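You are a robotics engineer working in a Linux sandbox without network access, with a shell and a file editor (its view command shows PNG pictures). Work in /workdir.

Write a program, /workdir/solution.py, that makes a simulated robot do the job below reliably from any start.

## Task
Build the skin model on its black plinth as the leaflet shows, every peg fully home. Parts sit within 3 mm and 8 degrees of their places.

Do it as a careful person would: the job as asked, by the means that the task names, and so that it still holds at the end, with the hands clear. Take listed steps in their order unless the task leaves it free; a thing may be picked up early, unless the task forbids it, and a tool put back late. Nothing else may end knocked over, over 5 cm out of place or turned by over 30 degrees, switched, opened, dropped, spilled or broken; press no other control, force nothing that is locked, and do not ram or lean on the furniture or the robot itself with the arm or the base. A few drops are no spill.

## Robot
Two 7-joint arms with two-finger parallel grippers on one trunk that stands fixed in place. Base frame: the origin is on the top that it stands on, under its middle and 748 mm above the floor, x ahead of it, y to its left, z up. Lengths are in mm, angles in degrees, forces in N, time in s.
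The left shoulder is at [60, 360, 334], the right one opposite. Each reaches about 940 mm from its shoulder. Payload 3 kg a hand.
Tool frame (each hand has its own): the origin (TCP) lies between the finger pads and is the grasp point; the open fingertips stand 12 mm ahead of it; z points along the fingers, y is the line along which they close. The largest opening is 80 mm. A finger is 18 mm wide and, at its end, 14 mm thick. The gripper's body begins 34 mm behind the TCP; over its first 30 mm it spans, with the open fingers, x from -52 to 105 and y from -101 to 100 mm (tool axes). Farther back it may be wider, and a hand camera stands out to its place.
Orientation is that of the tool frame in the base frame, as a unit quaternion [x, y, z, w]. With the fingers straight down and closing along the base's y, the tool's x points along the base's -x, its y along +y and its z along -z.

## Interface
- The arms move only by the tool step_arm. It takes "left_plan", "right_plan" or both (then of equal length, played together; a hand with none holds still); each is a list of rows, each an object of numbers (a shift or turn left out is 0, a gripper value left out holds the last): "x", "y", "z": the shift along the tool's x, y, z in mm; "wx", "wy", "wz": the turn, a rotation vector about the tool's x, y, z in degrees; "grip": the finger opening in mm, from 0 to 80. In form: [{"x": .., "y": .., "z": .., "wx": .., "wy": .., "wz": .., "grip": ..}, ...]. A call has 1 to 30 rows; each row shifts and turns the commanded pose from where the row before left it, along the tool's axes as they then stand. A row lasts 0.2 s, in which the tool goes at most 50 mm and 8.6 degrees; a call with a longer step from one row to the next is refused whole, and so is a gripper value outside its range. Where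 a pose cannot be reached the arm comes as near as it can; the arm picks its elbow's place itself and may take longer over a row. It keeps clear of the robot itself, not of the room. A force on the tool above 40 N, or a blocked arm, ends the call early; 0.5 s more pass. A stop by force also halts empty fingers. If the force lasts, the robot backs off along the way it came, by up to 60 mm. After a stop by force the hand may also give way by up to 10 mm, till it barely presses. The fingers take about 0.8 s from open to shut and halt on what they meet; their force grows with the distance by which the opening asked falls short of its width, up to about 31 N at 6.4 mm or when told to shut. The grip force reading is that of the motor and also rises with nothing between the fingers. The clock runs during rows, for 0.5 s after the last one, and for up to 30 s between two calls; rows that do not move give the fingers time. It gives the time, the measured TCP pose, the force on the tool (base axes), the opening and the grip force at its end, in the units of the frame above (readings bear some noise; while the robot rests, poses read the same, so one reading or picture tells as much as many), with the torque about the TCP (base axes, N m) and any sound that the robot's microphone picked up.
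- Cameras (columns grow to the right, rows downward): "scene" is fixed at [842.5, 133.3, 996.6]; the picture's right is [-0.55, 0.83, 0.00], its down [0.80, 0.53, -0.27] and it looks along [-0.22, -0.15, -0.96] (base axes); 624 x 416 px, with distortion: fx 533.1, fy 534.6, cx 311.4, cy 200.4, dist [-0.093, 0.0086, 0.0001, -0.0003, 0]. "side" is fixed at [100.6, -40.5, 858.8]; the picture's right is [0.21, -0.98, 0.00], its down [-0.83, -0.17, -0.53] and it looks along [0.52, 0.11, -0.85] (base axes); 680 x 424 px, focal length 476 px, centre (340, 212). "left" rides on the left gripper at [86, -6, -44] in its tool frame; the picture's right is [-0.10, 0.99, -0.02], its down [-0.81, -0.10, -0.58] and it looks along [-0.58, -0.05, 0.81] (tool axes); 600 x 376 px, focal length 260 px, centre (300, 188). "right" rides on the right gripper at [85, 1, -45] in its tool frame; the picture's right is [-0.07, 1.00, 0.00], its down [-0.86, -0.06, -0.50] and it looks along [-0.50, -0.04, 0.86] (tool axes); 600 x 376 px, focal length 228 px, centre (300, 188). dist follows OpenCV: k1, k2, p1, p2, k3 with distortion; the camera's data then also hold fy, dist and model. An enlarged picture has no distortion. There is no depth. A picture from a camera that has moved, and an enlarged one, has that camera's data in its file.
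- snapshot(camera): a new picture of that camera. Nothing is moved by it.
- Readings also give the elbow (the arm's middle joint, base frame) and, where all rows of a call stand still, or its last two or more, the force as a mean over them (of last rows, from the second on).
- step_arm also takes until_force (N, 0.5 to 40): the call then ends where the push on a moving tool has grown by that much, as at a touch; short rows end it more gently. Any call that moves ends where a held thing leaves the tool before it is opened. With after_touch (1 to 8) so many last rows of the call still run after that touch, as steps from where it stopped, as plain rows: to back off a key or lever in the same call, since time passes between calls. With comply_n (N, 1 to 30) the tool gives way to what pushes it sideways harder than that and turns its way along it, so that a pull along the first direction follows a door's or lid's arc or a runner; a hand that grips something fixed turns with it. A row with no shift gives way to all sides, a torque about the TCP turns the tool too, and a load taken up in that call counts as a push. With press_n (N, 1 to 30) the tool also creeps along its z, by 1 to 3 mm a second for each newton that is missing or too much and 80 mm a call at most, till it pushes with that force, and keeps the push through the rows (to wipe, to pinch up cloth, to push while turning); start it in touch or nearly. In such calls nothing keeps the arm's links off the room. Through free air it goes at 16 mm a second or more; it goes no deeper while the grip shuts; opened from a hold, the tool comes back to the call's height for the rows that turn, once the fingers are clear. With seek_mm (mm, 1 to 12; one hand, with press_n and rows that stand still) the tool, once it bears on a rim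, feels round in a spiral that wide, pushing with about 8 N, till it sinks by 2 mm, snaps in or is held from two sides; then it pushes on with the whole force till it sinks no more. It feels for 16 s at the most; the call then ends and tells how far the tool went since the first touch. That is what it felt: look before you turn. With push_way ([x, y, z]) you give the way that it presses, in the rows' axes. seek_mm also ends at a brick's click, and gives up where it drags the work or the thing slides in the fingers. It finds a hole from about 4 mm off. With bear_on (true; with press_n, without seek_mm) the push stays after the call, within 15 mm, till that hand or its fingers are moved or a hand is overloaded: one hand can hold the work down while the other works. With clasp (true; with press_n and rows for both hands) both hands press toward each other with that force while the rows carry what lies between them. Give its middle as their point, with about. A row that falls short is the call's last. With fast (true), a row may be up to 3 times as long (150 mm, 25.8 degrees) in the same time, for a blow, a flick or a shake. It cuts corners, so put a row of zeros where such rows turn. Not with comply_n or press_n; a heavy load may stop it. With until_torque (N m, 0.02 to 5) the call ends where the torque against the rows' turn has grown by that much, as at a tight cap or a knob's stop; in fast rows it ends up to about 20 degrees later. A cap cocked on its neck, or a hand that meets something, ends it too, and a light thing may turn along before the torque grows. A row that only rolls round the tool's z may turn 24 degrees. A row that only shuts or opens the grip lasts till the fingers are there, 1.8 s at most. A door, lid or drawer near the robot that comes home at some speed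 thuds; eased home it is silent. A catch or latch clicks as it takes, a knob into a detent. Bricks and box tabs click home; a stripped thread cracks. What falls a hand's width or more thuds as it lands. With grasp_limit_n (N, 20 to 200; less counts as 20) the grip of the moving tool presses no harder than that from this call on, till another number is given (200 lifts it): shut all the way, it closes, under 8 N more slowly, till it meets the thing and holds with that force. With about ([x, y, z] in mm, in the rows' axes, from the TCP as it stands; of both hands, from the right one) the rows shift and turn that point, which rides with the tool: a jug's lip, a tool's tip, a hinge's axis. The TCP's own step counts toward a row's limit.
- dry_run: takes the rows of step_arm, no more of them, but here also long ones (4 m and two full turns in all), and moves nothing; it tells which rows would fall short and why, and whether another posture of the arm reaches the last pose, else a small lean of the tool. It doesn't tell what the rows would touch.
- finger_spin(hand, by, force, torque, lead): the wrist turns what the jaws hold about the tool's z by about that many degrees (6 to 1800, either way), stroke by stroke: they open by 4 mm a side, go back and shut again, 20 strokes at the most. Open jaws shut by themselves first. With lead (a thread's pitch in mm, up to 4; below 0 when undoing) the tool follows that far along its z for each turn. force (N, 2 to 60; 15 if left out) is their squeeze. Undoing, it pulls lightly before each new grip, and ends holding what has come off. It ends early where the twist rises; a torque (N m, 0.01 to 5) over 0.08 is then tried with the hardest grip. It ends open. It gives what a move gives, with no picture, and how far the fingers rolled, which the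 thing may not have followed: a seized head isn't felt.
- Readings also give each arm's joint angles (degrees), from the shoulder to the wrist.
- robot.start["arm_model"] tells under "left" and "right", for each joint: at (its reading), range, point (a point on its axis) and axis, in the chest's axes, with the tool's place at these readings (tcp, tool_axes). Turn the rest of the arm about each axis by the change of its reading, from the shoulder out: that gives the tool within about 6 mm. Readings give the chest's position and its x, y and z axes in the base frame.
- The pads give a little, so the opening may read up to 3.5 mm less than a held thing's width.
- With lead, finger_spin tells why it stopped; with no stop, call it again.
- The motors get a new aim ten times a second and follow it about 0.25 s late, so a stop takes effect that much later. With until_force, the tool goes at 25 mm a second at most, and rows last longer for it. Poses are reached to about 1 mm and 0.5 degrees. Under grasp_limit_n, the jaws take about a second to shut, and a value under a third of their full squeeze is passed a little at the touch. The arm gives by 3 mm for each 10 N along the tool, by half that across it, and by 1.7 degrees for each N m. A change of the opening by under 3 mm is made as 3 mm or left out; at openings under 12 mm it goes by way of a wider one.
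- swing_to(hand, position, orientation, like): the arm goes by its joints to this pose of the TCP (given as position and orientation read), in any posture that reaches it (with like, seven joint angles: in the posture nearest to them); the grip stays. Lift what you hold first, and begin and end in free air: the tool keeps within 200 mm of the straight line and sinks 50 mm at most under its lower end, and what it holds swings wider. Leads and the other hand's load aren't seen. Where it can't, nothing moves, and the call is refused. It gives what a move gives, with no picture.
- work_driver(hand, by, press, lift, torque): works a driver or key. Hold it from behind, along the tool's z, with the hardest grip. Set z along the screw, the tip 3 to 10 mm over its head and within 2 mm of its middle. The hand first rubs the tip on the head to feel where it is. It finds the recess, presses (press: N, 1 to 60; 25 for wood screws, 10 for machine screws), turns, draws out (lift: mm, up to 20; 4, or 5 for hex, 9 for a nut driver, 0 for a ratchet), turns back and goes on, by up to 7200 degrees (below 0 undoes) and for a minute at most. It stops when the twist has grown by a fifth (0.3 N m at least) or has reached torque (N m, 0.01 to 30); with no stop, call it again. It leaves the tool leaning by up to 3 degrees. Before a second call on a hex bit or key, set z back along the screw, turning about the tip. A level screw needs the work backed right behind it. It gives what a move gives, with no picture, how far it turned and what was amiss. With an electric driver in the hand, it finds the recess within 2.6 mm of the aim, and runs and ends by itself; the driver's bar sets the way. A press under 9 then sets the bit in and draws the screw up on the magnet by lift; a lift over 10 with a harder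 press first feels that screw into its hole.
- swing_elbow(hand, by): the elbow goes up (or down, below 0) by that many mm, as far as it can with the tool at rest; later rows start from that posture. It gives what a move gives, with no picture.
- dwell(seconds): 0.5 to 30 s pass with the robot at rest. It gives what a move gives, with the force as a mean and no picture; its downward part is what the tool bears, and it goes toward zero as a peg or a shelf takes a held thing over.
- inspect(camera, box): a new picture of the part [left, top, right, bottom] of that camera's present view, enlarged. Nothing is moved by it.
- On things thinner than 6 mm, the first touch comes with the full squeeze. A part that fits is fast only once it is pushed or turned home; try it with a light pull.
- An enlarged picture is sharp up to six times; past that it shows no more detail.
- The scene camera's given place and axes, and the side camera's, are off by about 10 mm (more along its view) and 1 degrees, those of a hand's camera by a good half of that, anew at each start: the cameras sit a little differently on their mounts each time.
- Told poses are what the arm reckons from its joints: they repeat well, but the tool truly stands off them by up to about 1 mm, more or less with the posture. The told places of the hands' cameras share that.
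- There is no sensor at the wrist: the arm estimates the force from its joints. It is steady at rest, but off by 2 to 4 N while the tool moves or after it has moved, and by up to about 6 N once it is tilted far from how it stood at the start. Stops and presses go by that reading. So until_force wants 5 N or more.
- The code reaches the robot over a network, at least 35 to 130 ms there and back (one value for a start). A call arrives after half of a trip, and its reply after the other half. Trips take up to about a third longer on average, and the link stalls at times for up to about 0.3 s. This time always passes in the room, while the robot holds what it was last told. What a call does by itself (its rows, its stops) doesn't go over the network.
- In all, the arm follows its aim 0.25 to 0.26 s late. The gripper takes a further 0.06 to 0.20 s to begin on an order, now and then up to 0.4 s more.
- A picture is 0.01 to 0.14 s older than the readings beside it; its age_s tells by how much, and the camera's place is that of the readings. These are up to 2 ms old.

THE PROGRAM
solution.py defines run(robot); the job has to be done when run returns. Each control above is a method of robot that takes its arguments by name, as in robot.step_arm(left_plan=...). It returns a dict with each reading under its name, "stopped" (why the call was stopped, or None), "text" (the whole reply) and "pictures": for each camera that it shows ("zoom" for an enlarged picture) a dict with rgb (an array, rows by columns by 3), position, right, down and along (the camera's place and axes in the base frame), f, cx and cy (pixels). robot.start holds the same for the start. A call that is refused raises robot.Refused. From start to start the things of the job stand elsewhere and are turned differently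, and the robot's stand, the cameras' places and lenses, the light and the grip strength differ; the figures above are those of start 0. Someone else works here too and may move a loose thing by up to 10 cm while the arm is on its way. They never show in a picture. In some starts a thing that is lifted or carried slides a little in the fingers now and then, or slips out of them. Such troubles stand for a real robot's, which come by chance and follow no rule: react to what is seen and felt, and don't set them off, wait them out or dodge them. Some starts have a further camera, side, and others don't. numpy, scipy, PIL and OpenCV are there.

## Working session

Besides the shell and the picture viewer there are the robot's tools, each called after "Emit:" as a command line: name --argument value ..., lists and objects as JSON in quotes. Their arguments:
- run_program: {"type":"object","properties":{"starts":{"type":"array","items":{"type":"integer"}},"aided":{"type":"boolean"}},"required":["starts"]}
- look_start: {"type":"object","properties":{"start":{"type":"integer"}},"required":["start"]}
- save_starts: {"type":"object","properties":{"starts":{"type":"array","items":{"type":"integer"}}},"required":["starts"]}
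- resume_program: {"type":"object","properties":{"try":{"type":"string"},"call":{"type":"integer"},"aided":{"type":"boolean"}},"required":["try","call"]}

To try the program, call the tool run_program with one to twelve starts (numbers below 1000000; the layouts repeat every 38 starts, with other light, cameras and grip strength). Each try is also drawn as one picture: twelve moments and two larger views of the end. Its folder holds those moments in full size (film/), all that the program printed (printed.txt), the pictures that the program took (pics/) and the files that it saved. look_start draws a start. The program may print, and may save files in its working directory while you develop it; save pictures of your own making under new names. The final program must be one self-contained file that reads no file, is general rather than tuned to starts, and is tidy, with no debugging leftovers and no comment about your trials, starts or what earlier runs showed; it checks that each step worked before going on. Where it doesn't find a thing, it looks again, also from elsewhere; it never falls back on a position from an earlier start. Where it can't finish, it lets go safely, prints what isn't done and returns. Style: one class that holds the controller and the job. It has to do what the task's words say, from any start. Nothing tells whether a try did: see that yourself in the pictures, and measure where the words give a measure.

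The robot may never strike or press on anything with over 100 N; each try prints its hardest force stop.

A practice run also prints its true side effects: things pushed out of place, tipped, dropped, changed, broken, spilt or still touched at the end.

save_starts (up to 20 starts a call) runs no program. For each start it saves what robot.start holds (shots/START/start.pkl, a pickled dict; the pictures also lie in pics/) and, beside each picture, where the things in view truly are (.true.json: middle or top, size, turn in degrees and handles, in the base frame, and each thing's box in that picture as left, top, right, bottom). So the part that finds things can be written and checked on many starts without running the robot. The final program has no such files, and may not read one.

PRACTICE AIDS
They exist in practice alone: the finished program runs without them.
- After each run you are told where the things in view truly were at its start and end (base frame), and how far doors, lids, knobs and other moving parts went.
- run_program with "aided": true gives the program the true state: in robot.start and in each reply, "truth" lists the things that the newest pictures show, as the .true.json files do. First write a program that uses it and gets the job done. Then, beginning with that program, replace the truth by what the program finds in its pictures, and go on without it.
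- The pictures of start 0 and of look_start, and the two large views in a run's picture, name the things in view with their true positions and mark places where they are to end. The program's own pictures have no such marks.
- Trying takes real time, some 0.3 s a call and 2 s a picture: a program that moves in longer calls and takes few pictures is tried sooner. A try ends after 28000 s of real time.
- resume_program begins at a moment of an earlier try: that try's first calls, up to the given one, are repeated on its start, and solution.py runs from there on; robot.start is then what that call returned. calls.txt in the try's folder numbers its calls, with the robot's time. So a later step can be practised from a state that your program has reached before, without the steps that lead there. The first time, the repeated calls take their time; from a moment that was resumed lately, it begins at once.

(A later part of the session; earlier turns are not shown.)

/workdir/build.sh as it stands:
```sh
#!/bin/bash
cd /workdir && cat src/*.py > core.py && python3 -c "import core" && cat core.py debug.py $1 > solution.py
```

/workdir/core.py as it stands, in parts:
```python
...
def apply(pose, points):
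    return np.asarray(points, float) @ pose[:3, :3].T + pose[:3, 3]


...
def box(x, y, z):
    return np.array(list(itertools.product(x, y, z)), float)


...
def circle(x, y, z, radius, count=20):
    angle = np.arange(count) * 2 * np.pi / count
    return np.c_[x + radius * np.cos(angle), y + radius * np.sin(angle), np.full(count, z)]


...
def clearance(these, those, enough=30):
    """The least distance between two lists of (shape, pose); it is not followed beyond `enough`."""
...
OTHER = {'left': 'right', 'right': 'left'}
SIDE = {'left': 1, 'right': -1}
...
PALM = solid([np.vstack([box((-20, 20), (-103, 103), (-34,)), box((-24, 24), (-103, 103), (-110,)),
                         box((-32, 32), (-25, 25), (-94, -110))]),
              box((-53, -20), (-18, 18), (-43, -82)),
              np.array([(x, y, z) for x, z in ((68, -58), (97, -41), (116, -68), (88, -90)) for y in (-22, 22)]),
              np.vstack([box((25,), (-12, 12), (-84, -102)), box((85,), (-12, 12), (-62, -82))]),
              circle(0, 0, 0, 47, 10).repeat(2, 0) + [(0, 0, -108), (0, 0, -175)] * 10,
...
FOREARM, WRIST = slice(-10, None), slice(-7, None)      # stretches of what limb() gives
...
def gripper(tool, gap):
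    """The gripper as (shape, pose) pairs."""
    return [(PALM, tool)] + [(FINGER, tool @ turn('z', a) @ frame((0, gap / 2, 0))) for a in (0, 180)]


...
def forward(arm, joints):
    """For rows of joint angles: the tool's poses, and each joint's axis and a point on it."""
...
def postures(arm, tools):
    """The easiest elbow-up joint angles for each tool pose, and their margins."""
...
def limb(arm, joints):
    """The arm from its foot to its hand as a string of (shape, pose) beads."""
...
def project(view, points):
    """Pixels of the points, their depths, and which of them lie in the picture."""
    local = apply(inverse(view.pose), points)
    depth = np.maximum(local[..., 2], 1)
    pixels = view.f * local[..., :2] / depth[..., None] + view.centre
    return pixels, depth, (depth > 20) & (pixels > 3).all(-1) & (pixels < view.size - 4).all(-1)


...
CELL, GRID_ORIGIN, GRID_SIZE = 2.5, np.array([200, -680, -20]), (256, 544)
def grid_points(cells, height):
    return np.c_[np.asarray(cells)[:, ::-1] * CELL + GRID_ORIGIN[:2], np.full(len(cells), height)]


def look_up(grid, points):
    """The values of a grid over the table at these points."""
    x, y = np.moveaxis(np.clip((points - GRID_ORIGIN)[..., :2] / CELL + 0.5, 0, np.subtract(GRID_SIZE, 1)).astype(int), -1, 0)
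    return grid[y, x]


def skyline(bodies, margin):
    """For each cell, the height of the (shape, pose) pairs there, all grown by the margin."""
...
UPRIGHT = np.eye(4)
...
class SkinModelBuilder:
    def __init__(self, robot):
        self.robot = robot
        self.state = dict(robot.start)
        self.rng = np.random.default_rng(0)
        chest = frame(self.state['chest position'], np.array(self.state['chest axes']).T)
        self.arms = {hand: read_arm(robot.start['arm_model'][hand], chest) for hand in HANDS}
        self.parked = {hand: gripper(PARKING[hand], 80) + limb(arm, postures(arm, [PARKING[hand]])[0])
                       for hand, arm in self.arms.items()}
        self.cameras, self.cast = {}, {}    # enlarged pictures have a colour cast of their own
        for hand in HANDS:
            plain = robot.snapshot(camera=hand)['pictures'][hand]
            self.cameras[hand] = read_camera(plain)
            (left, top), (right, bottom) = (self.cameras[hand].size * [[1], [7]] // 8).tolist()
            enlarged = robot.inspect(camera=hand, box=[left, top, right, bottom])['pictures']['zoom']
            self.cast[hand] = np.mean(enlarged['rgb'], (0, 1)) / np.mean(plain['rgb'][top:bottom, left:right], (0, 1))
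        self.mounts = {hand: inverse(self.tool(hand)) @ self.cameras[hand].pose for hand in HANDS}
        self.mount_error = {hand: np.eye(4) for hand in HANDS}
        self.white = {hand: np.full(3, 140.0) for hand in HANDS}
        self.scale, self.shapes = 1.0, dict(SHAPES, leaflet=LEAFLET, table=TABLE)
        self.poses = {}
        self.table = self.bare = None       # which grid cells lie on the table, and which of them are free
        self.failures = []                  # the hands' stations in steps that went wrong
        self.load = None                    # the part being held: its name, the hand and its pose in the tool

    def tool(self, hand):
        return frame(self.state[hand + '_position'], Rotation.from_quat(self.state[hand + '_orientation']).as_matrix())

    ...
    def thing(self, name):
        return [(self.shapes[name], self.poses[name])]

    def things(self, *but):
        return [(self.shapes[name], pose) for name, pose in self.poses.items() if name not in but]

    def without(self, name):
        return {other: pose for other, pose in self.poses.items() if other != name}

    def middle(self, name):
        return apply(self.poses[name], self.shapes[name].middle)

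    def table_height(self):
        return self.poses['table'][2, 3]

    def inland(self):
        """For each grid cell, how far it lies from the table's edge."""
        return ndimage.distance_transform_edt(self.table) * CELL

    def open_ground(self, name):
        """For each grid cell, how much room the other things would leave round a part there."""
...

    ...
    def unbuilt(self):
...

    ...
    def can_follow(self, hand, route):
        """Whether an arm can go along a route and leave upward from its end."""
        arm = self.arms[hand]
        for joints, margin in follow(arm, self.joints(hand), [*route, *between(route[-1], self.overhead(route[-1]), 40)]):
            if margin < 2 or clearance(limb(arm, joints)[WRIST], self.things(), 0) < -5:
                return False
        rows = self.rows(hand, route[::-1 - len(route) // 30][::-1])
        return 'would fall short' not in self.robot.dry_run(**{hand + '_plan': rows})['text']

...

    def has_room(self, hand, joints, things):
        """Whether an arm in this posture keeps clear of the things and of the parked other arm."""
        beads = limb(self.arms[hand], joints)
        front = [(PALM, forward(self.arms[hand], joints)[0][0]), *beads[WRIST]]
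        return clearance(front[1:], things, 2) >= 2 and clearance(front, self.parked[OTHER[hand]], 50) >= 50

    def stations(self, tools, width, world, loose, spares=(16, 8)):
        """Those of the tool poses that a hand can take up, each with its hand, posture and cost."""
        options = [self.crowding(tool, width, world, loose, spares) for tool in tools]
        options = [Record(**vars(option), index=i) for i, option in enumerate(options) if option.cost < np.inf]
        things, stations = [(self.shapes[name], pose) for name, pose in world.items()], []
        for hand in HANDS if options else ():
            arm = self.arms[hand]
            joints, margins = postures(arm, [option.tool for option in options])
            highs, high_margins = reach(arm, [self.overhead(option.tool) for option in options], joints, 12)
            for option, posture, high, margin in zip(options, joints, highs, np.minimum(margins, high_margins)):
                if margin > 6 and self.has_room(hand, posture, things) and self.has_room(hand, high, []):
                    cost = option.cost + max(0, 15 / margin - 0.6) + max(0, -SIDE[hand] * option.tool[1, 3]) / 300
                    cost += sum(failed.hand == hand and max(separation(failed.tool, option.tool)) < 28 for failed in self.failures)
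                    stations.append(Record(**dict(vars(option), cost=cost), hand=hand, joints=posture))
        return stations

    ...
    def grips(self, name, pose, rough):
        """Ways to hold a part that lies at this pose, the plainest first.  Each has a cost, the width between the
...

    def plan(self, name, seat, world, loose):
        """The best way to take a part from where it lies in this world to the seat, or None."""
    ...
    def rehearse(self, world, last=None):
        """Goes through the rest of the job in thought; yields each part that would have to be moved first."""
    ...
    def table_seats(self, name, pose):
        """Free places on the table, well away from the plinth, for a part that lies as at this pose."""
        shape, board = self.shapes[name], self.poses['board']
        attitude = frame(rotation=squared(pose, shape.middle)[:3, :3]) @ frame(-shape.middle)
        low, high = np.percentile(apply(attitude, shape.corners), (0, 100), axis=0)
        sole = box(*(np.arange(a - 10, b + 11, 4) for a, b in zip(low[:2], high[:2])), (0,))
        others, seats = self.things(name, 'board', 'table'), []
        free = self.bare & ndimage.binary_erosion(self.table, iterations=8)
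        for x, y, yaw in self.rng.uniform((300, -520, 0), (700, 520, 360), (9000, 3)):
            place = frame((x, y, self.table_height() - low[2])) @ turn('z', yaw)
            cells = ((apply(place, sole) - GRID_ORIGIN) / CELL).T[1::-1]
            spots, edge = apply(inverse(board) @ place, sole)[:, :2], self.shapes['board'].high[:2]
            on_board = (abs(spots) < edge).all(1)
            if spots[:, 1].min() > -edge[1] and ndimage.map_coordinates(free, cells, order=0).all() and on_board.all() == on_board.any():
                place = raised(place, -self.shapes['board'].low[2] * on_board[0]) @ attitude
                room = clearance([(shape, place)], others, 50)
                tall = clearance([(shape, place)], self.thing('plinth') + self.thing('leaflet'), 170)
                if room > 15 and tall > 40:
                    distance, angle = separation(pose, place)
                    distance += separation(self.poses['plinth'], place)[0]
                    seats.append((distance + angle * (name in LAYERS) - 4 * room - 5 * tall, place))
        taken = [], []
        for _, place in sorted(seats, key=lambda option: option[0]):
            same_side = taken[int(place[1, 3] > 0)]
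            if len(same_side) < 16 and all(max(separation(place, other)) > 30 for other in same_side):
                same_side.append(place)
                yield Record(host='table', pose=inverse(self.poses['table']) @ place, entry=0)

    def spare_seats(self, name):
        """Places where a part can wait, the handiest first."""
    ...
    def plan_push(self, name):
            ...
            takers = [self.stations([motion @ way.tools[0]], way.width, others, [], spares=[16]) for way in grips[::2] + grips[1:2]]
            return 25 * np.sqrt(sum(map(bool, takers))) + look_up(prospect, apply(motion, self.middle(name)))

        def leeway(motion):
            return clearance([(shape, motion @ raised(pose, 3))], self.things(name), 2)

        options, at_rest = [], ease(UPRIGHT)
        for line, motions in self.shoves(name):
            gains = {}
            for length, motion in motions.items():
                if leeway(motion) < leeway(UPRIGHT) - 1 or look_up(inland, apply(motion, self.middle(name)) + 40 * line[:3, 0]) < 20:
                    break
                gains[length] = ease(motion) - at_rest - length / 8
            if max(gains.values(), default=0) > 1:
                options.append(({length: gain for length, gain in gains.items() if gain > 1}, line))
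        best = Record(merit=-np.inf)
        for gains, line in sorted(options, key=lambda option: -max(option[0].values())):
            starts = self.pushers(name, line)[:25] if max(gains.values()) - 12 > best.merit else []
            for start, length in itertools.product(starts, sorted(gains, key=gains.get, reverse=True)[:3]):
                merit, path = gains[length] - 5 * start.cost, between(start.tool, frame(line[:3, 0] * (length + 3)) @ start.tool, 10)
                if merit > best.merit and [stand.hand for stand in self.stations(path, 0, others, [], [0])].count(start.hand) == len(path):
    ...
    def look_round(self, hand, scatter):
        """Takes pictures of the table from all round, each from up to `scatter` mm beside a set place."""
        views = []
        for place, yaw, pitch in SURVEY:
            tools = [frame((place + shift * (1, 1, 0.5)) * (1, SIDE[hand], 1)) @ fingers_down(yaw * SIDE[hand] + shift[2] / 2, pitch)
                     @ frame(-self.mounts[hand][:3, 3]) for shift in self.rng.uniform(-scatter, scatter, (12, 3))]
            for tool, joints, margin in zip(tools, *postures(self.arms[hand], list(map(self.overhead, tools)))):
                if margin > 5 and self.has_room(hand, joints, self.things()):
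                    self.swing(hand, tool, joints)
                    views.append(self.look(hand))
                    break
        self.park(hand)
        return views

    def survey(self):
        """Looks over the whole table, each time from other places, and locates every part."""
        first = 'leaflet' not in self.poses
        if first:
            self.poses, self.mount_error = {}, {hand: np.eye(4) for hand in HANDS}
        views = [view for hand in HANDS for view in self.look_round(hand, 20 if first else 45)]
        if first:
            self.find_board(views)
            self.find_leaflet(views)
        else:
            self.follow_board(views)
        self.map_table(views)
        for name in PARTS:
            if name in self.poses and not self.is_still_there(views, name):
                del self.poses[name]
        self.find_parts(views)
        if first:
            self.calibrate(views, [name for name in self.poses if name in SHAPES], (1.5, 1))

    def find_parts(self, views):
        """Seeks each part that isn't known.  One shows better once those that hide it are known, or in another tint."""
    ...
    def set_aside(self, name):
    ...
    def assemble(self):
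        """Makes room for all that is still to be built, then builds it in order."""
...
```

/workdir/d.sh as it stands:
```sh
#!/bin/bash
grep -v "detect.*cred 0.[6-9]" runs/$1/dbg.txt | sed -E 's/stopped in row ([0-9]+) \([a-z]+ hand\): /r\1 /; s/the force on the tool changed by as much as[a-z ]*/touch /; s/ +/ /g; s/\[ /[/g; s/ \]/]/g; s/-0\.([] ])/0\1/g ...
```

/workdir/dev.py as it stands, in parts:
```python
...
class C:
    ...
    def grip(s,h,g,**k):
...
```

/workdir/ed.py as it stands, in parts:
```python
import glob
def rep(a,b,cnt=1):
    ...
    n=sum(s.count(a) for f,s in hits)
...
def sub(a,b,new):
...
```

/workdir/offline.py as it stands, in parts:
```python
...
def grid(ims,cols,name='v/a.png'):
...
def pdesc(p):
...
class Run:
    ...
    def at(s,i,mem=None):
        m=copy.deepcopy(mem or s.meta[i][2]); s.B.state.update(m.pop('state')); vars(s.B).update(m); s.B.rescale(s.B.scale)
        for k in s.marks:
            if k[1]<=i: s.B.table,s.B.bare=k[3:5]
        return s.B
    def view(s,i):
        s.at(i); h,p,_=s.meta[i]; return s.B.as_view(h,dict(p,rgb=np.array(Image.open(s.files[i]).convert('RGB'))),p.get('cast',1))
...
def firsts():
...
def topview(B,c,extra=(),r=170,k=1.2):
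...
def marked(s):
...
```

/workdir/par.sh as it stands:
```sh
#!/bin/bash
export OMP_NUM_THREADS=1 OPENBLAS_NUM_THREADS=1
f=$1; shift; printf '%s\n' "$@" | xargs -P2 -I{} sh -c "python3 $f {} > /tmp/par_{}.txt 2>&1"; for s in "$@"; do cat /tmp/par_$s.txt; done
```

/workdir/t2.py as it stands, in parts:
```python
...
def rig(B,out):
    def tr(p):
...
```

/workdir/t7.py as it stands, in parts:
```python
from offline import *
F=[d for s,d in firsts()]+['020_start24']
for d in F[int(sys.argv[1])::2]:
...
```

View /workdir/v/a.png

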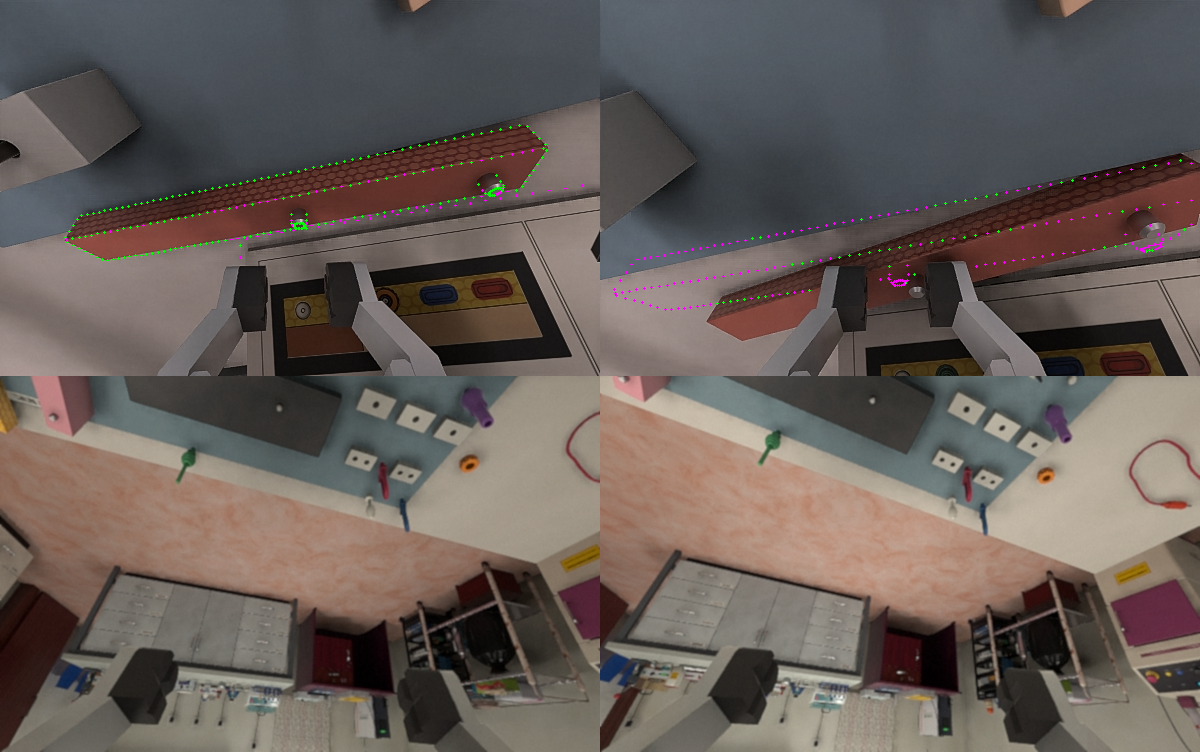

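```bash
cd /workdir && cat > a.py <<'EOF'
from ed import *
sub("    def has_room(","    def stations(",'''    def elbow_room(self, hand, joints, things):
        """How far an arm in this posture keeps from the things; 0 if it comes near the parked other arm."""
        beads = limb(self.arms[hand], joints)[WRIST]
        apart = clearance([(PALM, forward(self.arms[hand], joints)[0][0]), *beads], self.parked[OTHER[hand]], 50) >= 50
        return clearance(beads, things) * apart

''')
rep("""                if margin > 6 and self.has_room(hand, posture, things) and self.has_room(hand, high, []):
                    cost = option.cost + max(0, 15 / margin - 0.6) + max(0, -SIDE[hand] * option.tool[1, 3]) / 300
""","""                room = margin > 6 and min(self.elbow_room(hand, posture, things), self.elbow_room(hand, high, []))
                if room > 7:
                    cost = option.cost + max(0, 15 / margin - 0.6) + 30 / room - 1 + max(0, -SIDE[hand] * option.tool[1, 3]) / 300
""")
rep("self.has_room(hand, joints, self.things()):","self.elbow_room(hand, joints, self.things()) > 15:")
rep("self.things(), 0) < -5:","self.things(), 0) < 0:")
EOF
python3 a.py && ./build.sh; cat > t8.py <<'EOF'
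from t2 import *
F=[d for s,d in firsts()]+['020_start24']
for d in F[int(sys.argv[1])::2]:
    R=Run(d); B=R.at(R.marks[0][1],R.marks[0][2]); t=time.time(); out=[]; rig(B,out); tr=B.transfer
    def f(p):
        r=[round(B.elbow_room(s.hand,s.joints,B.things(p.name))) for s in (p.pick,p.place)]; tr(p)
        if min(r)<30: out.append(str(r))
    B.transfer=f
    try: B.assemble()
    except K.Setback as e: out.append('FAIL '+str(e))
    print(d[9:],'%.0fs'%(time.time()-t),'; '.join(re.sub(r' o\d.*','',o) for o in out),flush=True)
EOF
time ./par.sh t8.py 0 1
```

```text
Still running in the background as job /tmp/bash_jobs.1000/f3281598a714 (pid 8908).
```

```bash
cat /tmp/bash_jobs.1000/f3281598a714/stdout | sed -E 's/ x-?[0-9]+ z[0-9]+//g; s/epidermis/epi/g' | cut -c1-170
```

```text
0 115s PUSH epi l [ -1. 163.] off0 z18; horny l c0.3 p0; epi l c7.4 p25
2 58s horny r c1.9 p0; epi l c7.6 p25
4 44s horny l c2.4 p0; epi r c6.5 p12
6 60s epi r c6.4 p12; [21, 30]; horny l c3.4 p25; vein l c7.1 p70
8 50s horny l c2.5 p0; vein l c7.9 p52
10 77s epi r c8.6 p12; horny l c4.8 p12
12 53s epi l c7.3 p12; horny l c1.3 p0
14 34s horny r c5.7 p12; [20, 30]
16 43s horny l c5.5 p25
18 48s horny r c2.1 p0; vein l c9.6 p70
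20 52s horny r c1.9 p0; nerve l c7.6 p70; dermis r c6.1 p12
22 73s PUSH horny l [-41. 158.] off0 z13; horny l c9.8 p25
25 88s PUSH horny l [ -7. 203.] off0 z10; horny lR c5.8 p12; vein l c15.6 p45; [30, 21]
27 52s horny l c4.1 p12; [25, 30]; follicle l c6.2 p60; epi r c7.2 p25
45 32s vein lR c5.6 p90; horny l c0.5 p0; vein l c8.0 p70; epi l c7.0 p0
54 39s horny l c2.6 p0
1 85s dermis r c0.5 p0; epi r c6.8 p12; horny l c0.5 p0; epi r c6.0 p25
3 73s epi l c5.8 p0; [23, 30]; horny l c0.4 p0
5 54s horny l c9.6 p0; fat r c6.6 p0
7 40s vein lR c5.6 p90; horny l c7.0 p25; vein l c7.8 p70; epi l c7.4 p0; horny l c7.0 p25
9 31s horny l c1.7 p0
11 21s follicle l c6.8 p52; epi r c6.9 p25
13 45s epi l c5.4 p0; horny r c1.4 p0
15 65s epi l c5.9 p0; [16, 30]; horny l c2.1 p12; [29, 30]
17 22s 
19 31s horny r c2.0 p0; epi l c8.8 p25
21 50s horny r c2.6 p12
23 31s horny r c2.1 p0
26 40s dermis l c1.0 p0; PUSH epi r [ 8. 52.] off0 z2; horny r c1.5 p0; FAIL there is no room to take hold of the epi layer
38 125s PUSH epi l [ -1. 163.] off0 z18; horny l c0.9 p0; epi l c6.6 p25
50 50s epi l c6.4 p12; horny l c0.7 p0
24 44s horny l c2.5 p12; epi l c6.8 p12
```

```bash
cd /workdir && for d in 020_start26 020_start25 019_start22; do ./d.sh $d | grep -E "PUSH|PLAN.*(table|holders|epid|horny)|SETBACK"; echo; done; cat > a.py <<'EOF'
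from t2 import *
ims=[]
B=marked('020_start26:16'); out=[]; rig(B,out); c=(430,0); ims.append(topview(B,c,r=300,k=.66))
for i in range(5):
    h=next(B.rehearse(B.poses),None); print(h)
    if not h: break
    try: B.set_aside(h)
    except K.Setback as e: print(e); break
    print(out[-1]); ims.append(topview(B,c,r=300,k=.66))
grid(ims,3)
EOF
python3 a.py
```

```text
#16 PLAN dermis->table l c1.0 x0 z57 p0 o44/44 [513.1 -239.9 31.5]
#21 PUSH epidermis left [340.5 -123.7 3.6] [0 0 -1] [8.3 52.3 0]
#38 PLAN epidermis->table r c5.3 x-10 z29 p0 o24/24 [352.8 62.6 6.7]
#43 PLAN horny->table r c0.9 x0 z14 p0 o44/44 [441 -28.9 6.3]
#47 SETBACK the horny layer slipped out of the fingers [400 540 330] [484 -162 57]
#171 PLAN epidermis->dermis r c4.1 x-18 z16 p12 o44/44 [499.6 -476.6 1.4]
#183 PLAN horny->epidermis r c3.5 x-36 z14 p0 o44/44 [465.2 -134.1 15.8]
#186 SETBACK the horny layer is no longer where it was
#202 PLAN horny->epidermis l c8.2 x-36 z17 p25 o44/44 [422.8 -60.9 6.3]

#16 PUSH horny left [394 17.7 21.4] [0 0 -1] [-6.7 202.9 0]
#33 PLAN horny->table l c1.2 x0 z14 p0 o44/44 [378.7 313 8.1]
#146 PLAN epidermis->dermis r c4.6 x-18 z19 p25 o44/44 [419.5 -42.9 19.3]
#158 PLAN horny->epidermis l c1.4 x-0 z14 p0 o44/44 [576.2 420.1 7.3]

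#16 PUSH horny left [358.3 40.3 22.2] [-.4 -.1 -.9] [-32.3 123.9 0]
#33 PUSH horny right [355 53.1 16.8] [-.4 -.1 -.9] [-32 123.9 0]
#50 PLAN horny->table r c3.6 x-0 z17 p0 o43/43 [289.5 262.3 3.9]
#170 PLAN epidermis->dermis l c5.4 x-35 z18 p0 o43/43 [404.7 44.9 15.3]
#189 PLAN horny->epidermis r c2.3 x-0 z17 p0 o43/43 [527 -377.1 3.4]

dermis
dermis l c1.0 x0 z57 p0 o16/16 ->[566. 485.]
epidermis
PUSH epidermis r [ 8. 52.] off0 z2
epidermis
horny r c1.5 x0 z14 p0 o16/16 ->[ 534. -511.]
epidermis
there is no room to take hold of the epidermis layer
```

View /workdir/v/a.png

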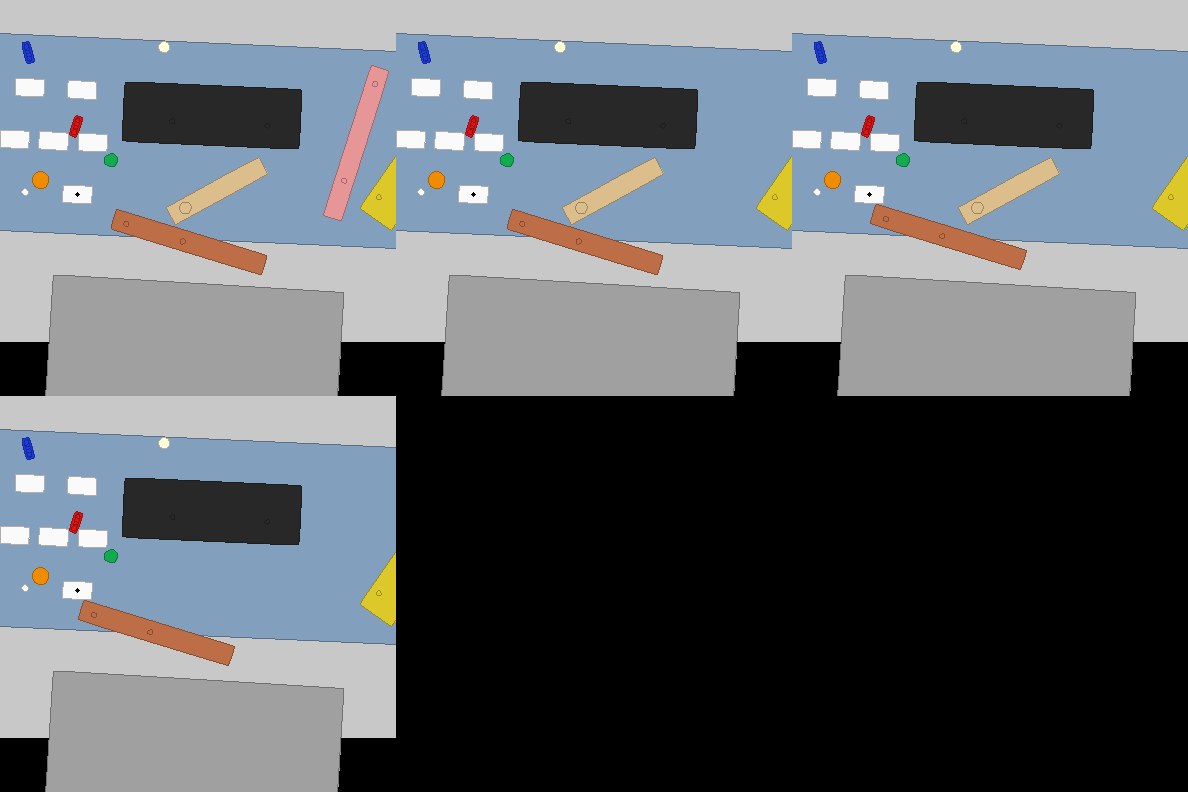

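```bash
cd /workdir && cat > why.py <<'EOF'
from t2 import *
from collections import Counter
def why(B,n):
    others=B.without(n); C=Counter(); near=[]
    print(n,'tilt',np.degrees(np.arcsin(B.poses[n][2,:2])),'to leaflet',K.apply(K.inverse(B.poses['leaflet']),B.middle(n)))
    for w in B.grips(n,B.poses[n],True):
        for t in w.tools:
            pr={m:K.clearance([(K.PALM,t)],B.thing(m),25)-4 for m in others}
            fr={m:K.clearance(K.gripper(t,w.width+8)[1:]+K.gripper(t,w.width)[1:],B.thing(m),8)-1.2 for m in others}
            bad={'P'+m:round(v) for m,v in pr.items() if v<0}|{'F'+m:round(v,1) for m,v in fr.items() if v<0}
            if not bad or min(bad.values())>-25:
                info=[]
                for h in K.HANDS:
                    (j,),(m,)=K.postures(B.arms[h],[t]); info.append((round(m),round(B.elbow_room(h,j,B.things(n)))))
                near.append((min(bad.values(),default=0),'c%.1f w%.0f x%.0f'%(w.cost,w.width,w.grip[0,3]),t[:2,0].round(1),t[:2,2].round(1),{k:float(v) for k,v in bad.items()},info))
    for x in sorted(near,key=lambda o:-o[0])[:14]: print(*x[1:])
if __name__=='__main__':
    why(marked(sys.argv[1]),sys.argv[2])
EOF
python3 why.py 020_start26:16 epidermis; python3 why.py 020_start26:38 epidermis;  python3 why.py 020_start38:16 epidermis
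```

```text
epidermis tilt [-2.4   8.86] to leaflet [61.69 18.46 19.4 ]
c4.7 w8 x-10 [ 0.8 -0.5] [ 0.2 -0. ] {} [(29, 7), (36, 18)]
c4.7 w8 x-10 [ 0.9 -0.3] [ 0.2 -0. ] {} [(29, 4), (36, 20)]
c4.7 w8 x-10 [ 1. -0.] [ 0.2 -0. ] {} [(28, 3), (35, 10)]
c4.7 w8 x-10 [1.  0.2] [ 0.2 -0. ] {} [(30, 14), (35, 12)]
c4.7 w8 x-10 [0.9 0.5] [ 0.2 -0. ] {} [(30, 12), (35, 13)]
c5.6 w8 x-10 [-0.7  0.7] [0.  0.1] {} [(34, 28), (34, 25)]
c5.6 w8 x-10 [-0.8  0.5] [-0.   0.1] {} [(33, 30), (35, 30)]
c5.6 w8 x-10 [-1.   0.3] [-0.   0.1] {} [(32, 30), (36, 30)]
c5.6 w8 x-10 [-1.  0.] [-0.  0.] {} [(31, 30), (38, 30)]
c5.6 w8 x-10 [-1.  -0.2] [-0.  -0.1] {} [(30, 30), (39, 30)]
c5.6 w8 x-10 [-0.9 -0.5] [-0.  -0.1] {} [(29, 30), (40, 30)]
c5.6 w8 x-10 [-0.7 -0.7] [ 0.  -0.1] {} [(29, 19), (41, 30)]
c5.6 w8 x-10 [ 0.7 -0.7] [0.  0.1] {} [(34, 30), (33, 22)]
c5.6 w8 x-10 [ 0.8 -0.5] [ 0.3 -0.1] {} [(18, 30), (39, 21)]
epidermis tilt [-1.38  8.53] to leaflet [49.14 66.67 17.4 ]
c4.7 w8 x-10 [ 0.9 -0.4] [ 0.2 -0. ] {} [(22, -2), (42, 7)]
c4.7 w8 x-10 [ 1.  -0.2] [ 0.2 -0. ] {} [(22, -7), (42, 9)]
c4.7 w8 x-10 [1.  0.1] [ 0.2 -0. ] {} [(21, -8), (42, 0)]
c4.7 w8 x-10 [0.9 0.3] [ 0.2 -0. ] {} [(24, 9), (42, 2)]
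c5.6 w8 x-10 [-0.8  0.6] [-0.   0.1] {} [(26, 18), (41, 15)]
c5.6 w8 x-10 [-0.8 -0.5] [-0.  -0.1] {'Pleaflet': 0.0} [(23, 13), (48, 19)]
c5.6 w8 x-10 [ 0.8 -0.6] [-0.   0.1] {} [(26, 20), (40, 13)]
c5.6 w8 x-10 [ 0.8 -0.4] [ 0.3 -0.1] {} [(12, -52), (45, 4)]
c5.6 w8 x-10 [ 0.9 -0.4] [-0.   0.1] {} [(25, 23), (42, 21)]
c5.6 w8 x-10 [ 0.9 -0.2] [ 0.3 -0. ] {} [(15, -44), (44, 11)]
c5.6 w8 x-10 [ 1.  -0.2] [-0.1  0. ] {} [(24, 24), (43, 25)]
c5.6 w8 x-10 [0.9 0.1] [0.4 0. ] {} [(25, 16), (43, 11)]
c5.6 w8 x-10 [1.  0.1] [-0.1 -0. ] {} [(23, 26), (45, 27)]
c5.6 w8 x-10 [0.9 0.3] [0.3 0.1] {} [(28, 19), (41, 19)]
epidermis tilt [  0.9 -13.7] to leaflet [ 32.21 181.76  16.52]
c5.6 w7 x-9 [ 0.9 -0.4] [0.  0.1] {} [(14, -13), (58, 4)]
c5.6 w7 x-9 [ 1.  -0.1] [0. 0.] {} [(12, -13), (58, -2)]
c5.6 w7 x-9 [1.  0.1] [ 0. -0.] {} [(11, -14), (57, 0)]
c5.6 w7 x-9 [0.9 0.4] [ 0.  -0.1] {} [(10, -21), (56, -1)]
c7.2 w27 x66 [-0.3 -0.7] [ 0.1 -0.7] {'Phair': -1.0, 'Ftable': -0.2} [(20, 30), (-1, -43)]
c7.8 w27 x66 [-0.3 -0.7] [ 0.1 -0.7] {'Phair': -1.0} [(19, 30), (-1, -43)]
c8.4 w27 x66 [-0.3 -0.7] [ 0.1 -0.7] {'Phair': -1.0} [(19, 30), (-1, -43)]
c4.7 w7 x-9 [ 1.  -0.1] [ 0.2 -0. ] {'Pleaflet': -3.0} [(7, -46), (58, -23)]
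c4.7 w7 x-9 [ 0.9 -0.4] [ 0.2 -0. ] {'Pleaflet': -5.0} [(8, -47), (58, -25)]
c4.7 w7 x-9 [1.  0.1] [ 0.2 -0. ] {'Pleaflet': -5.0} [(9, -41), (58, -22)]
c4.7 w7 x-9 [0.9 0.4] [ 0.2 -0. ] {'Pleaflet': -5.0} [(9, -45), (58, -21)]
c6.1 w27 x66 [-0.2 -0.9] [ 0.2 -0.4] {'Phair': -12.0, 'Ftable': -0.6} [(11, 30), (23, -33)]
c6.1 w27 x66 [0.2 0.9] [ 0.2 -0.4] {'Phair': -12.0, 'Ftable': -0.6} [(11, 30), (23, -27)]
c6.7 w27 x66 [-0.2 -0.9] [ 0.2 -0.4] {'Phair': -12.0} [(12, 30), (23, -33)]
```

```bash
cd /workdir && cat > a.py <<'EOF'
from t2 import *
B=marked('020_start26:16'); out=[]; rig(B,out); n='epidermis'
print(list(B.rehearse(B.poses)))
B.set_aside('dermis'); print(out); im=topview(B,(480,0),r=620,k=.5); 
ex=[]
for seat in B.spare_seats(n):
    w=dict(B.poses,**{n:B.poses['table']@seat.pose}); p=B.plan(n,seat,B.poses,B.unbuilt()); ex.append((B.shapes[n],w[n]))
    print(w[n][:2,3].round(),pdesc(p),list(B.rehearse(w,n)) if p else '')
im=topview(B,(480,0),ex,r=620,k=.6); g=K.grid_points(np.argwhere(B.table&~B.bare),0); im[np.int32((480-g[:,0]+620)*.6).clip(0,743),np.int32((620-g[:,1])*.6).clip(0,743)]=(255,0,0)
grid([im[200:580]],1)
EOF
python3 a.py
```

```text
['dermis', 'epidermis', 'horny']
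['dermis l c1.0 x0 z57 p0 o16/16 ->[566. 485.]']
```

View /workdir/v/a.png

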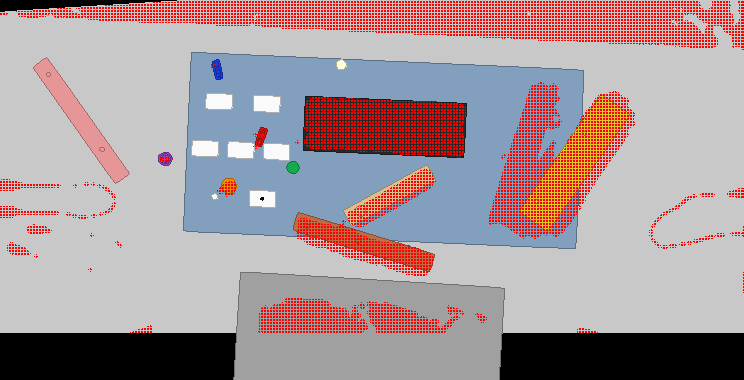

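```bash
cd /workdir && cat > a.py <<'EOF'
from ed import *
rep("""        self.find_parts(views)
        if first:
""","""        self.find_parts(views)
        self.bare |= self.table & (skyline(self.things('table', 'board'), 22) > self.table_height())
        if first:
""")
rep("# which grid cells lie on the table, and which of them are free","# which grid cells lie on the table, and which hold nothing unknown")
rep("""        return ndimage.distance_transform_edt(self.table) * CELL
""","""        return ndimage.distance_transform_edt(ndimage.binary_fill_holes(ndimage.binary_closing(self.bare, iterations=7))) * CELL
""")
rep("""        for x, y, yaw in self.rng.uniform((300, -520, 0), (700, 520, 360), (9000, 3)):
""","""        trials = self.rng.uniform((300, -570, 0), (700, 570, 360), (int(250 * shape.radius), 3))
        for x, y, yaw in trials[look_up(free & (self.open_ground(name) > 10), trials)]:
""")
EOF
python3 a.py && ./build.sh; python3 - <<'EOF'
s=open('offline.py').read()
s=s.replace("""            if k[1]<=i: s.B.table,s.B.bare=k[3:5]
""","""            if k[1]<=i: s.B.table,s.B.bare=k[3:5]
        if mem: s.B.bare=s.B.bare|s.B.table&(K.skyline(s.B.things('table','board'),22)>s.B.table_height())
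""")
open('offline.py','w').write(s)
EOF
cat > a.py <<'EOF'
from t2 import *
ims=[]
for d in ('020_start26','020_start25','018_start0','019_start22'):
    B=marked(d+':16'); n='epidermis'; t=time.time()
    ex=[(B.shapes[n],B.poses['table']@s.pose) for s in B.spare_seats(n)]; print(len(ex),time.time()-t)
    im=topview(B,(480,0),ex,r=690,k=.43); g=K.grid_points(np.argwhere(B.table&~B.bare),0); f=lambda g:(np.int32((480-g[:,0]+690)*.43),np.int32((690-g[:,1])*.43))
    im[f(g)]=(255,0,0); I=B.inland(); im[f(K.grid_points(np.argwhere((I>0)&(I<4)),0))]=(0,255,0); ims.append(im[150:430])
grid(ims,2)
EOF
python3 a.py
```

```text
16 3.1917166709899902
29 2.9120640754699707
32 2.6127676963806152
32 2.6226675510406494
```

View /workdir/v/a.png

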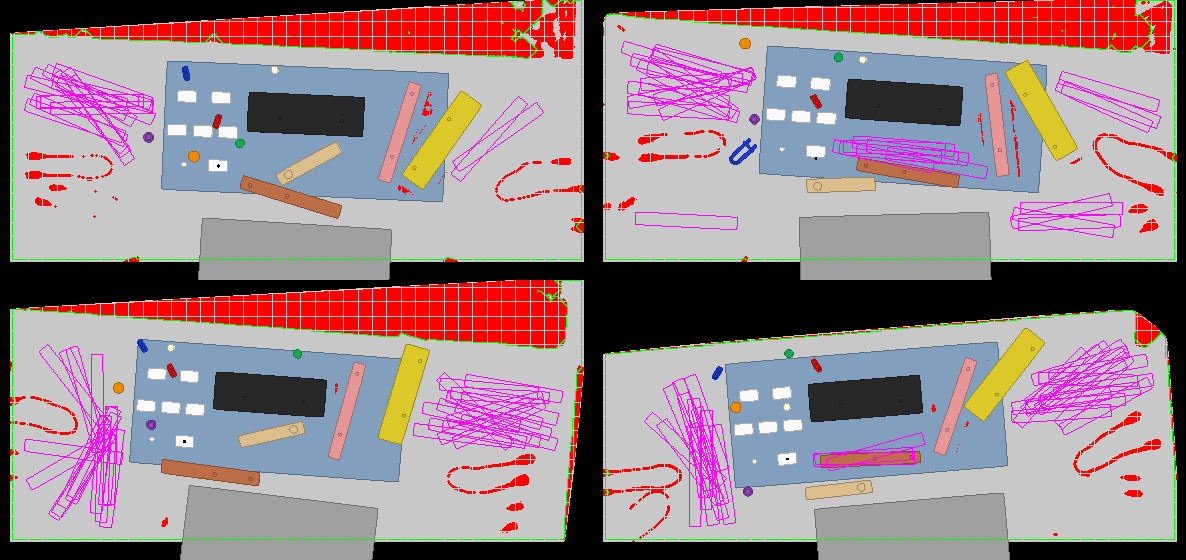

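```bash
cd /workdir && cat > a.py <<'EOF'
from t2 import *
ims=[]
for d in ('020_start26','018_start0','019_start22'):
    R=Run(d); V=[R.view(i) for i in (0,8)]; B=marked(d+':16')
    for v in V:
        im=v.rgb.copy()
        for y in (-680,-570,570,680):
            px,_,ok=K.project(v,K.box(np.arange(200,760,10),(y,),(0,)))
            for p in px[ok].astype(int): cv2.circle(im,tuple(p),1,(255,0,255),-1)
        ims.append(cv2.resize(im,None,fx=.8,fy=.8))
grid(ims,2)
EOF
python3 a.py
```

```text
(no output)
```

View /workdir/v/a.png

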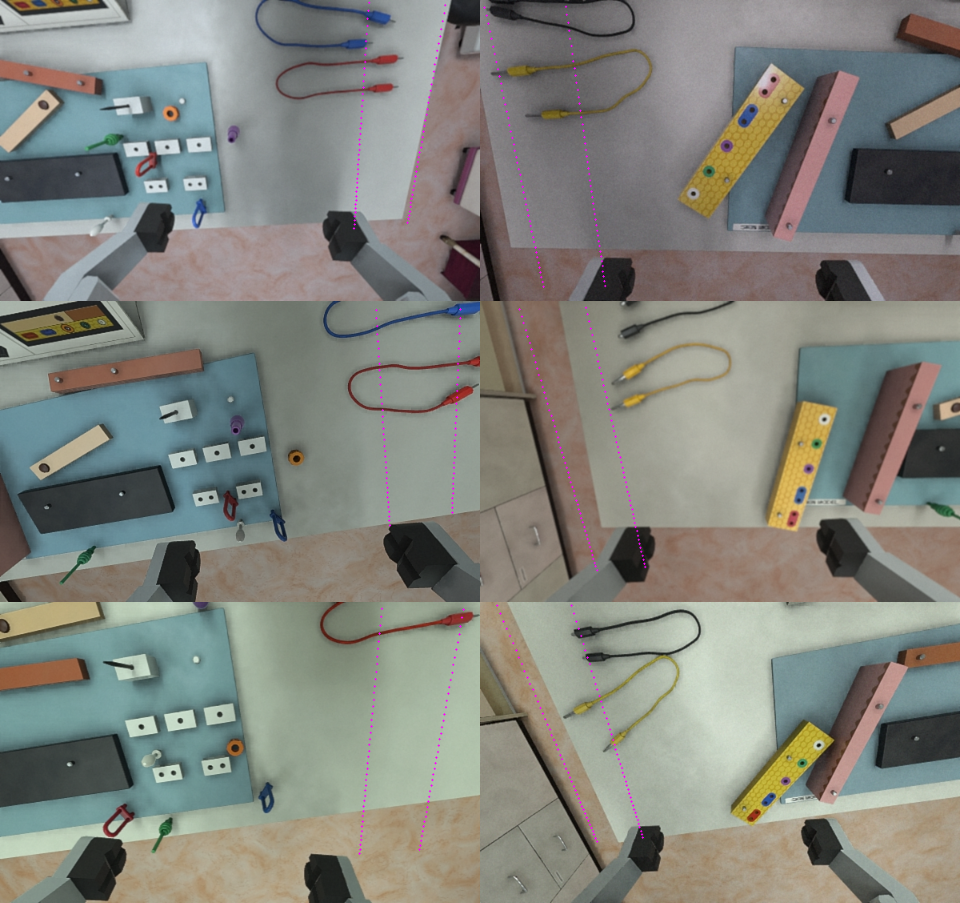

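```bash
cd /workdir && cat > a.py <<'EOF'
from ed import *
rep("""        others, seats = self.things(name, 'board', 'table'), []
        free = self.bare & ndimage.binary_erosion(self.table, iterations=8)
""","""        others, inland, seats = self.things(name, 'board', 'table'), self.inland(), []
        free = self.bare & (inland > 15)
""")
rep("look_up(free & (self.open_ground(name) > 10), trials)","look_up(free & (inland > 70) & (self.open_ground(name) > 10), trials)")
EOF
python3 a.py && ./build.sh; timeout 570 ./par.sh t2.py 020_start26:16 020_start25:16 018_start0:16 019_start22:16 018_start5:16 018_start7:16 | sed -E 's/ x-?[0-9]+ z[0-9]+//g; s/epidermis/epi/g'; python3 why.py 020_start25:16 horny | head -8
```

```text
020_start26:16 90s dermis r c0.7 p0 o16/16 ->[ 500. -438.]; epi l c6.2 p0 o16/16 ->[609. 458.]; horny r c5.6 p12 o16/16 ->[ 547. -534.]
020_start25:16 96s PUSH horny l [ -7. 203.] off0 z10; horny l c3.4 p12 o16/16 ->[577. 407.]; vein l c15.6 p45 o16/16 
018_start0:16 128s PUSH epi l [ -1. 163.] off0 z18; horny l c0.2 p0 o16/16 ->[429. 111.]; epi l c7.4 p25 o8/16 ; horny l c13.9 p25 o16/16 
019_start22:16 78s PUSH horny l [-41. 158.] off0 z13; horny l c9.8 p25 o16/16 
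Traceback (most recent call last):
  File "/workdir/t2.py", line 22, in <module>
    d,i=s.split(':'); R=Run(d); m=[m for m in R.marks if m[1]<=int(i)][-1]; sim(R.at(m[1],m[2]),s)
                        ~~~^^^
  File "/workdir/offline.py", line 61, in __init__
    s.d=d=glob.glob(f'runs/{d}')[0]; s.meta,s.marks=pickle.load(open(d+'/meta.pkl','rb')); s.start=pickle.load(open(d+'/start.pkl','rb'))
          ~~~~~~~~~~~~~~~~~~~~~~^^^
IndexError: list index out of range
Traceback (most recent call last):
  File "/workdir/t2.py", line 22, in <module>
    d,i=s.split(':'); R=Run(d); m=[m for m in R.marks if m[1]<=int(i)][-1]; sim(R.at(m[1],m[2]),s)
                        ~~~^^^
  File "/workdir/offline.py", line 61, in __init__
    s.d=d=glob.glob(f'runs/{d}')[0]; s.meta,s.marks=pickle.load(open(d+'/meta.pkl','rb')); s.start=pickle.load(open(d+'/start.pkl','rb'))
          ~~~~~~~~~~~~~~~~~~~~~~^^^
IndexError: list index out of range
horny tilt [ -1.41 -12.15] to leaflet [ 73.14 122.01  13.57]
c5.0 w29 x-0 [-0.  1.] [ 0. -0.] {'Pleaflet': -2.0} [(23, 30), (10, 30)]
c5.0 w29 x-0 [ 0. -1.] [ 0. -0.] {'Pleaflet': -2.0} [(16, 27), (56, 30)]
c5.6 w29 x-16 [-0.  1.] [ 0. -0.] {'Pleaflet': -2.0} [(25, 29), (9, 30)]
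c5.6 w29 x-16 [ 0. -1.] [ 0. -0.] {'Pleaflet': -2.0} [(15, 27), (53, 30)]
c6.2 w29 x-32 [-0.  1.] [ 0. -0.] {'Pleaflet': -2.0, 'Fepidermis': -1.4} [(26, 29), (9, 30)]
c6.2 w29 x-32 [ 0. -1.] [ 0. -0.] {'Pleaflet': -2.0, 'Fepidermis': -1.4} [(13, 28), (51, 30)]
c5.2 w29 x-32 [-0.  1.] [ 0. -0.] {'Pleaflet': -3.0, 'Fboard': -2.0, 'Fepidermis': -1.9} [(27, 27), (9, 30)]
```

```bash
cd /workdir && cat > a.py <<'EOF'
from ed import *
rep("""            gains = {}
            for length, motion in motions.items():
                if leeway(motion) < leeway(UPRIGHT) - 1 or look_up(inland, apply(motion, self.middle(name)) + 40 * line[:3, 0]) < 20:
                    break
""","""            gains, most = {}, np.inf
            for length, motion in motions.items():
                ahead = apply(motion, self.middle(name)) + 40 * line[:3, 0]
                if length > most or leeway(motion) < leeway(UPRIGHT) - 1 or look_up(inland, ahead) < 20:
                    break
                if not look_up(self.bare, apply(motion @ pose, shape.skin)).all():
                    most = min(most, length + 25)
""")
EOF
python3 a.py && ./build.sh; ./par.sh t2.py 020_start25:16 020_start38:16 | sed -E 's/ x-?[0-9]+ z[0-9]+//g; s/epidermis/epi/g'; rm -rf /tmp/src_run21; cp -r src /tmp/src_run21
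```

```text
020_start25:16 96s PUSH horny l [ -7. 203.] off0 z10; horny l c3.4 p12 o16/16 ->[577. 407.]; vein l c15.6 p45 o16/16 
020_start38:16 134s PUSH epi l [ -1. 163.] off0 z18; horny l c0.8 p0 o16/16 ->[425.  93.]; epi l c6.6 p25 o16/16 ; horny l c12.2 p25 o16/16 
```

```bash
cd /workdir && cat > a.py <<'EOF'
from ed import *
rep("- 4 * room - 5 * tall, place))","- 4 * room - 4 * tall + 600 * (tall < 95), place))")
EOF
python3 a.py && ./build.sh; ./par.sh t2.py 019_start22:16 020_start38:16 | sed -E 's/ x-?[0-9]+ z[0-9]+//g; s/epidermis/epi/g'; rm -rf /tmp/src_run21; cp -r src /tmp/src_run21
```

```text
019_start22:16 79s PUSH horny l [-41. 158.] off0 z13; horny l c9.8 p25 o16/16 
020_start38:16 133s PUSH epi l [ -1. 163.] off0 z18; horny r c1.6 p0 o16/16 ->[ 532. -335.]; epi l c6.6 p25 o16/16 
```

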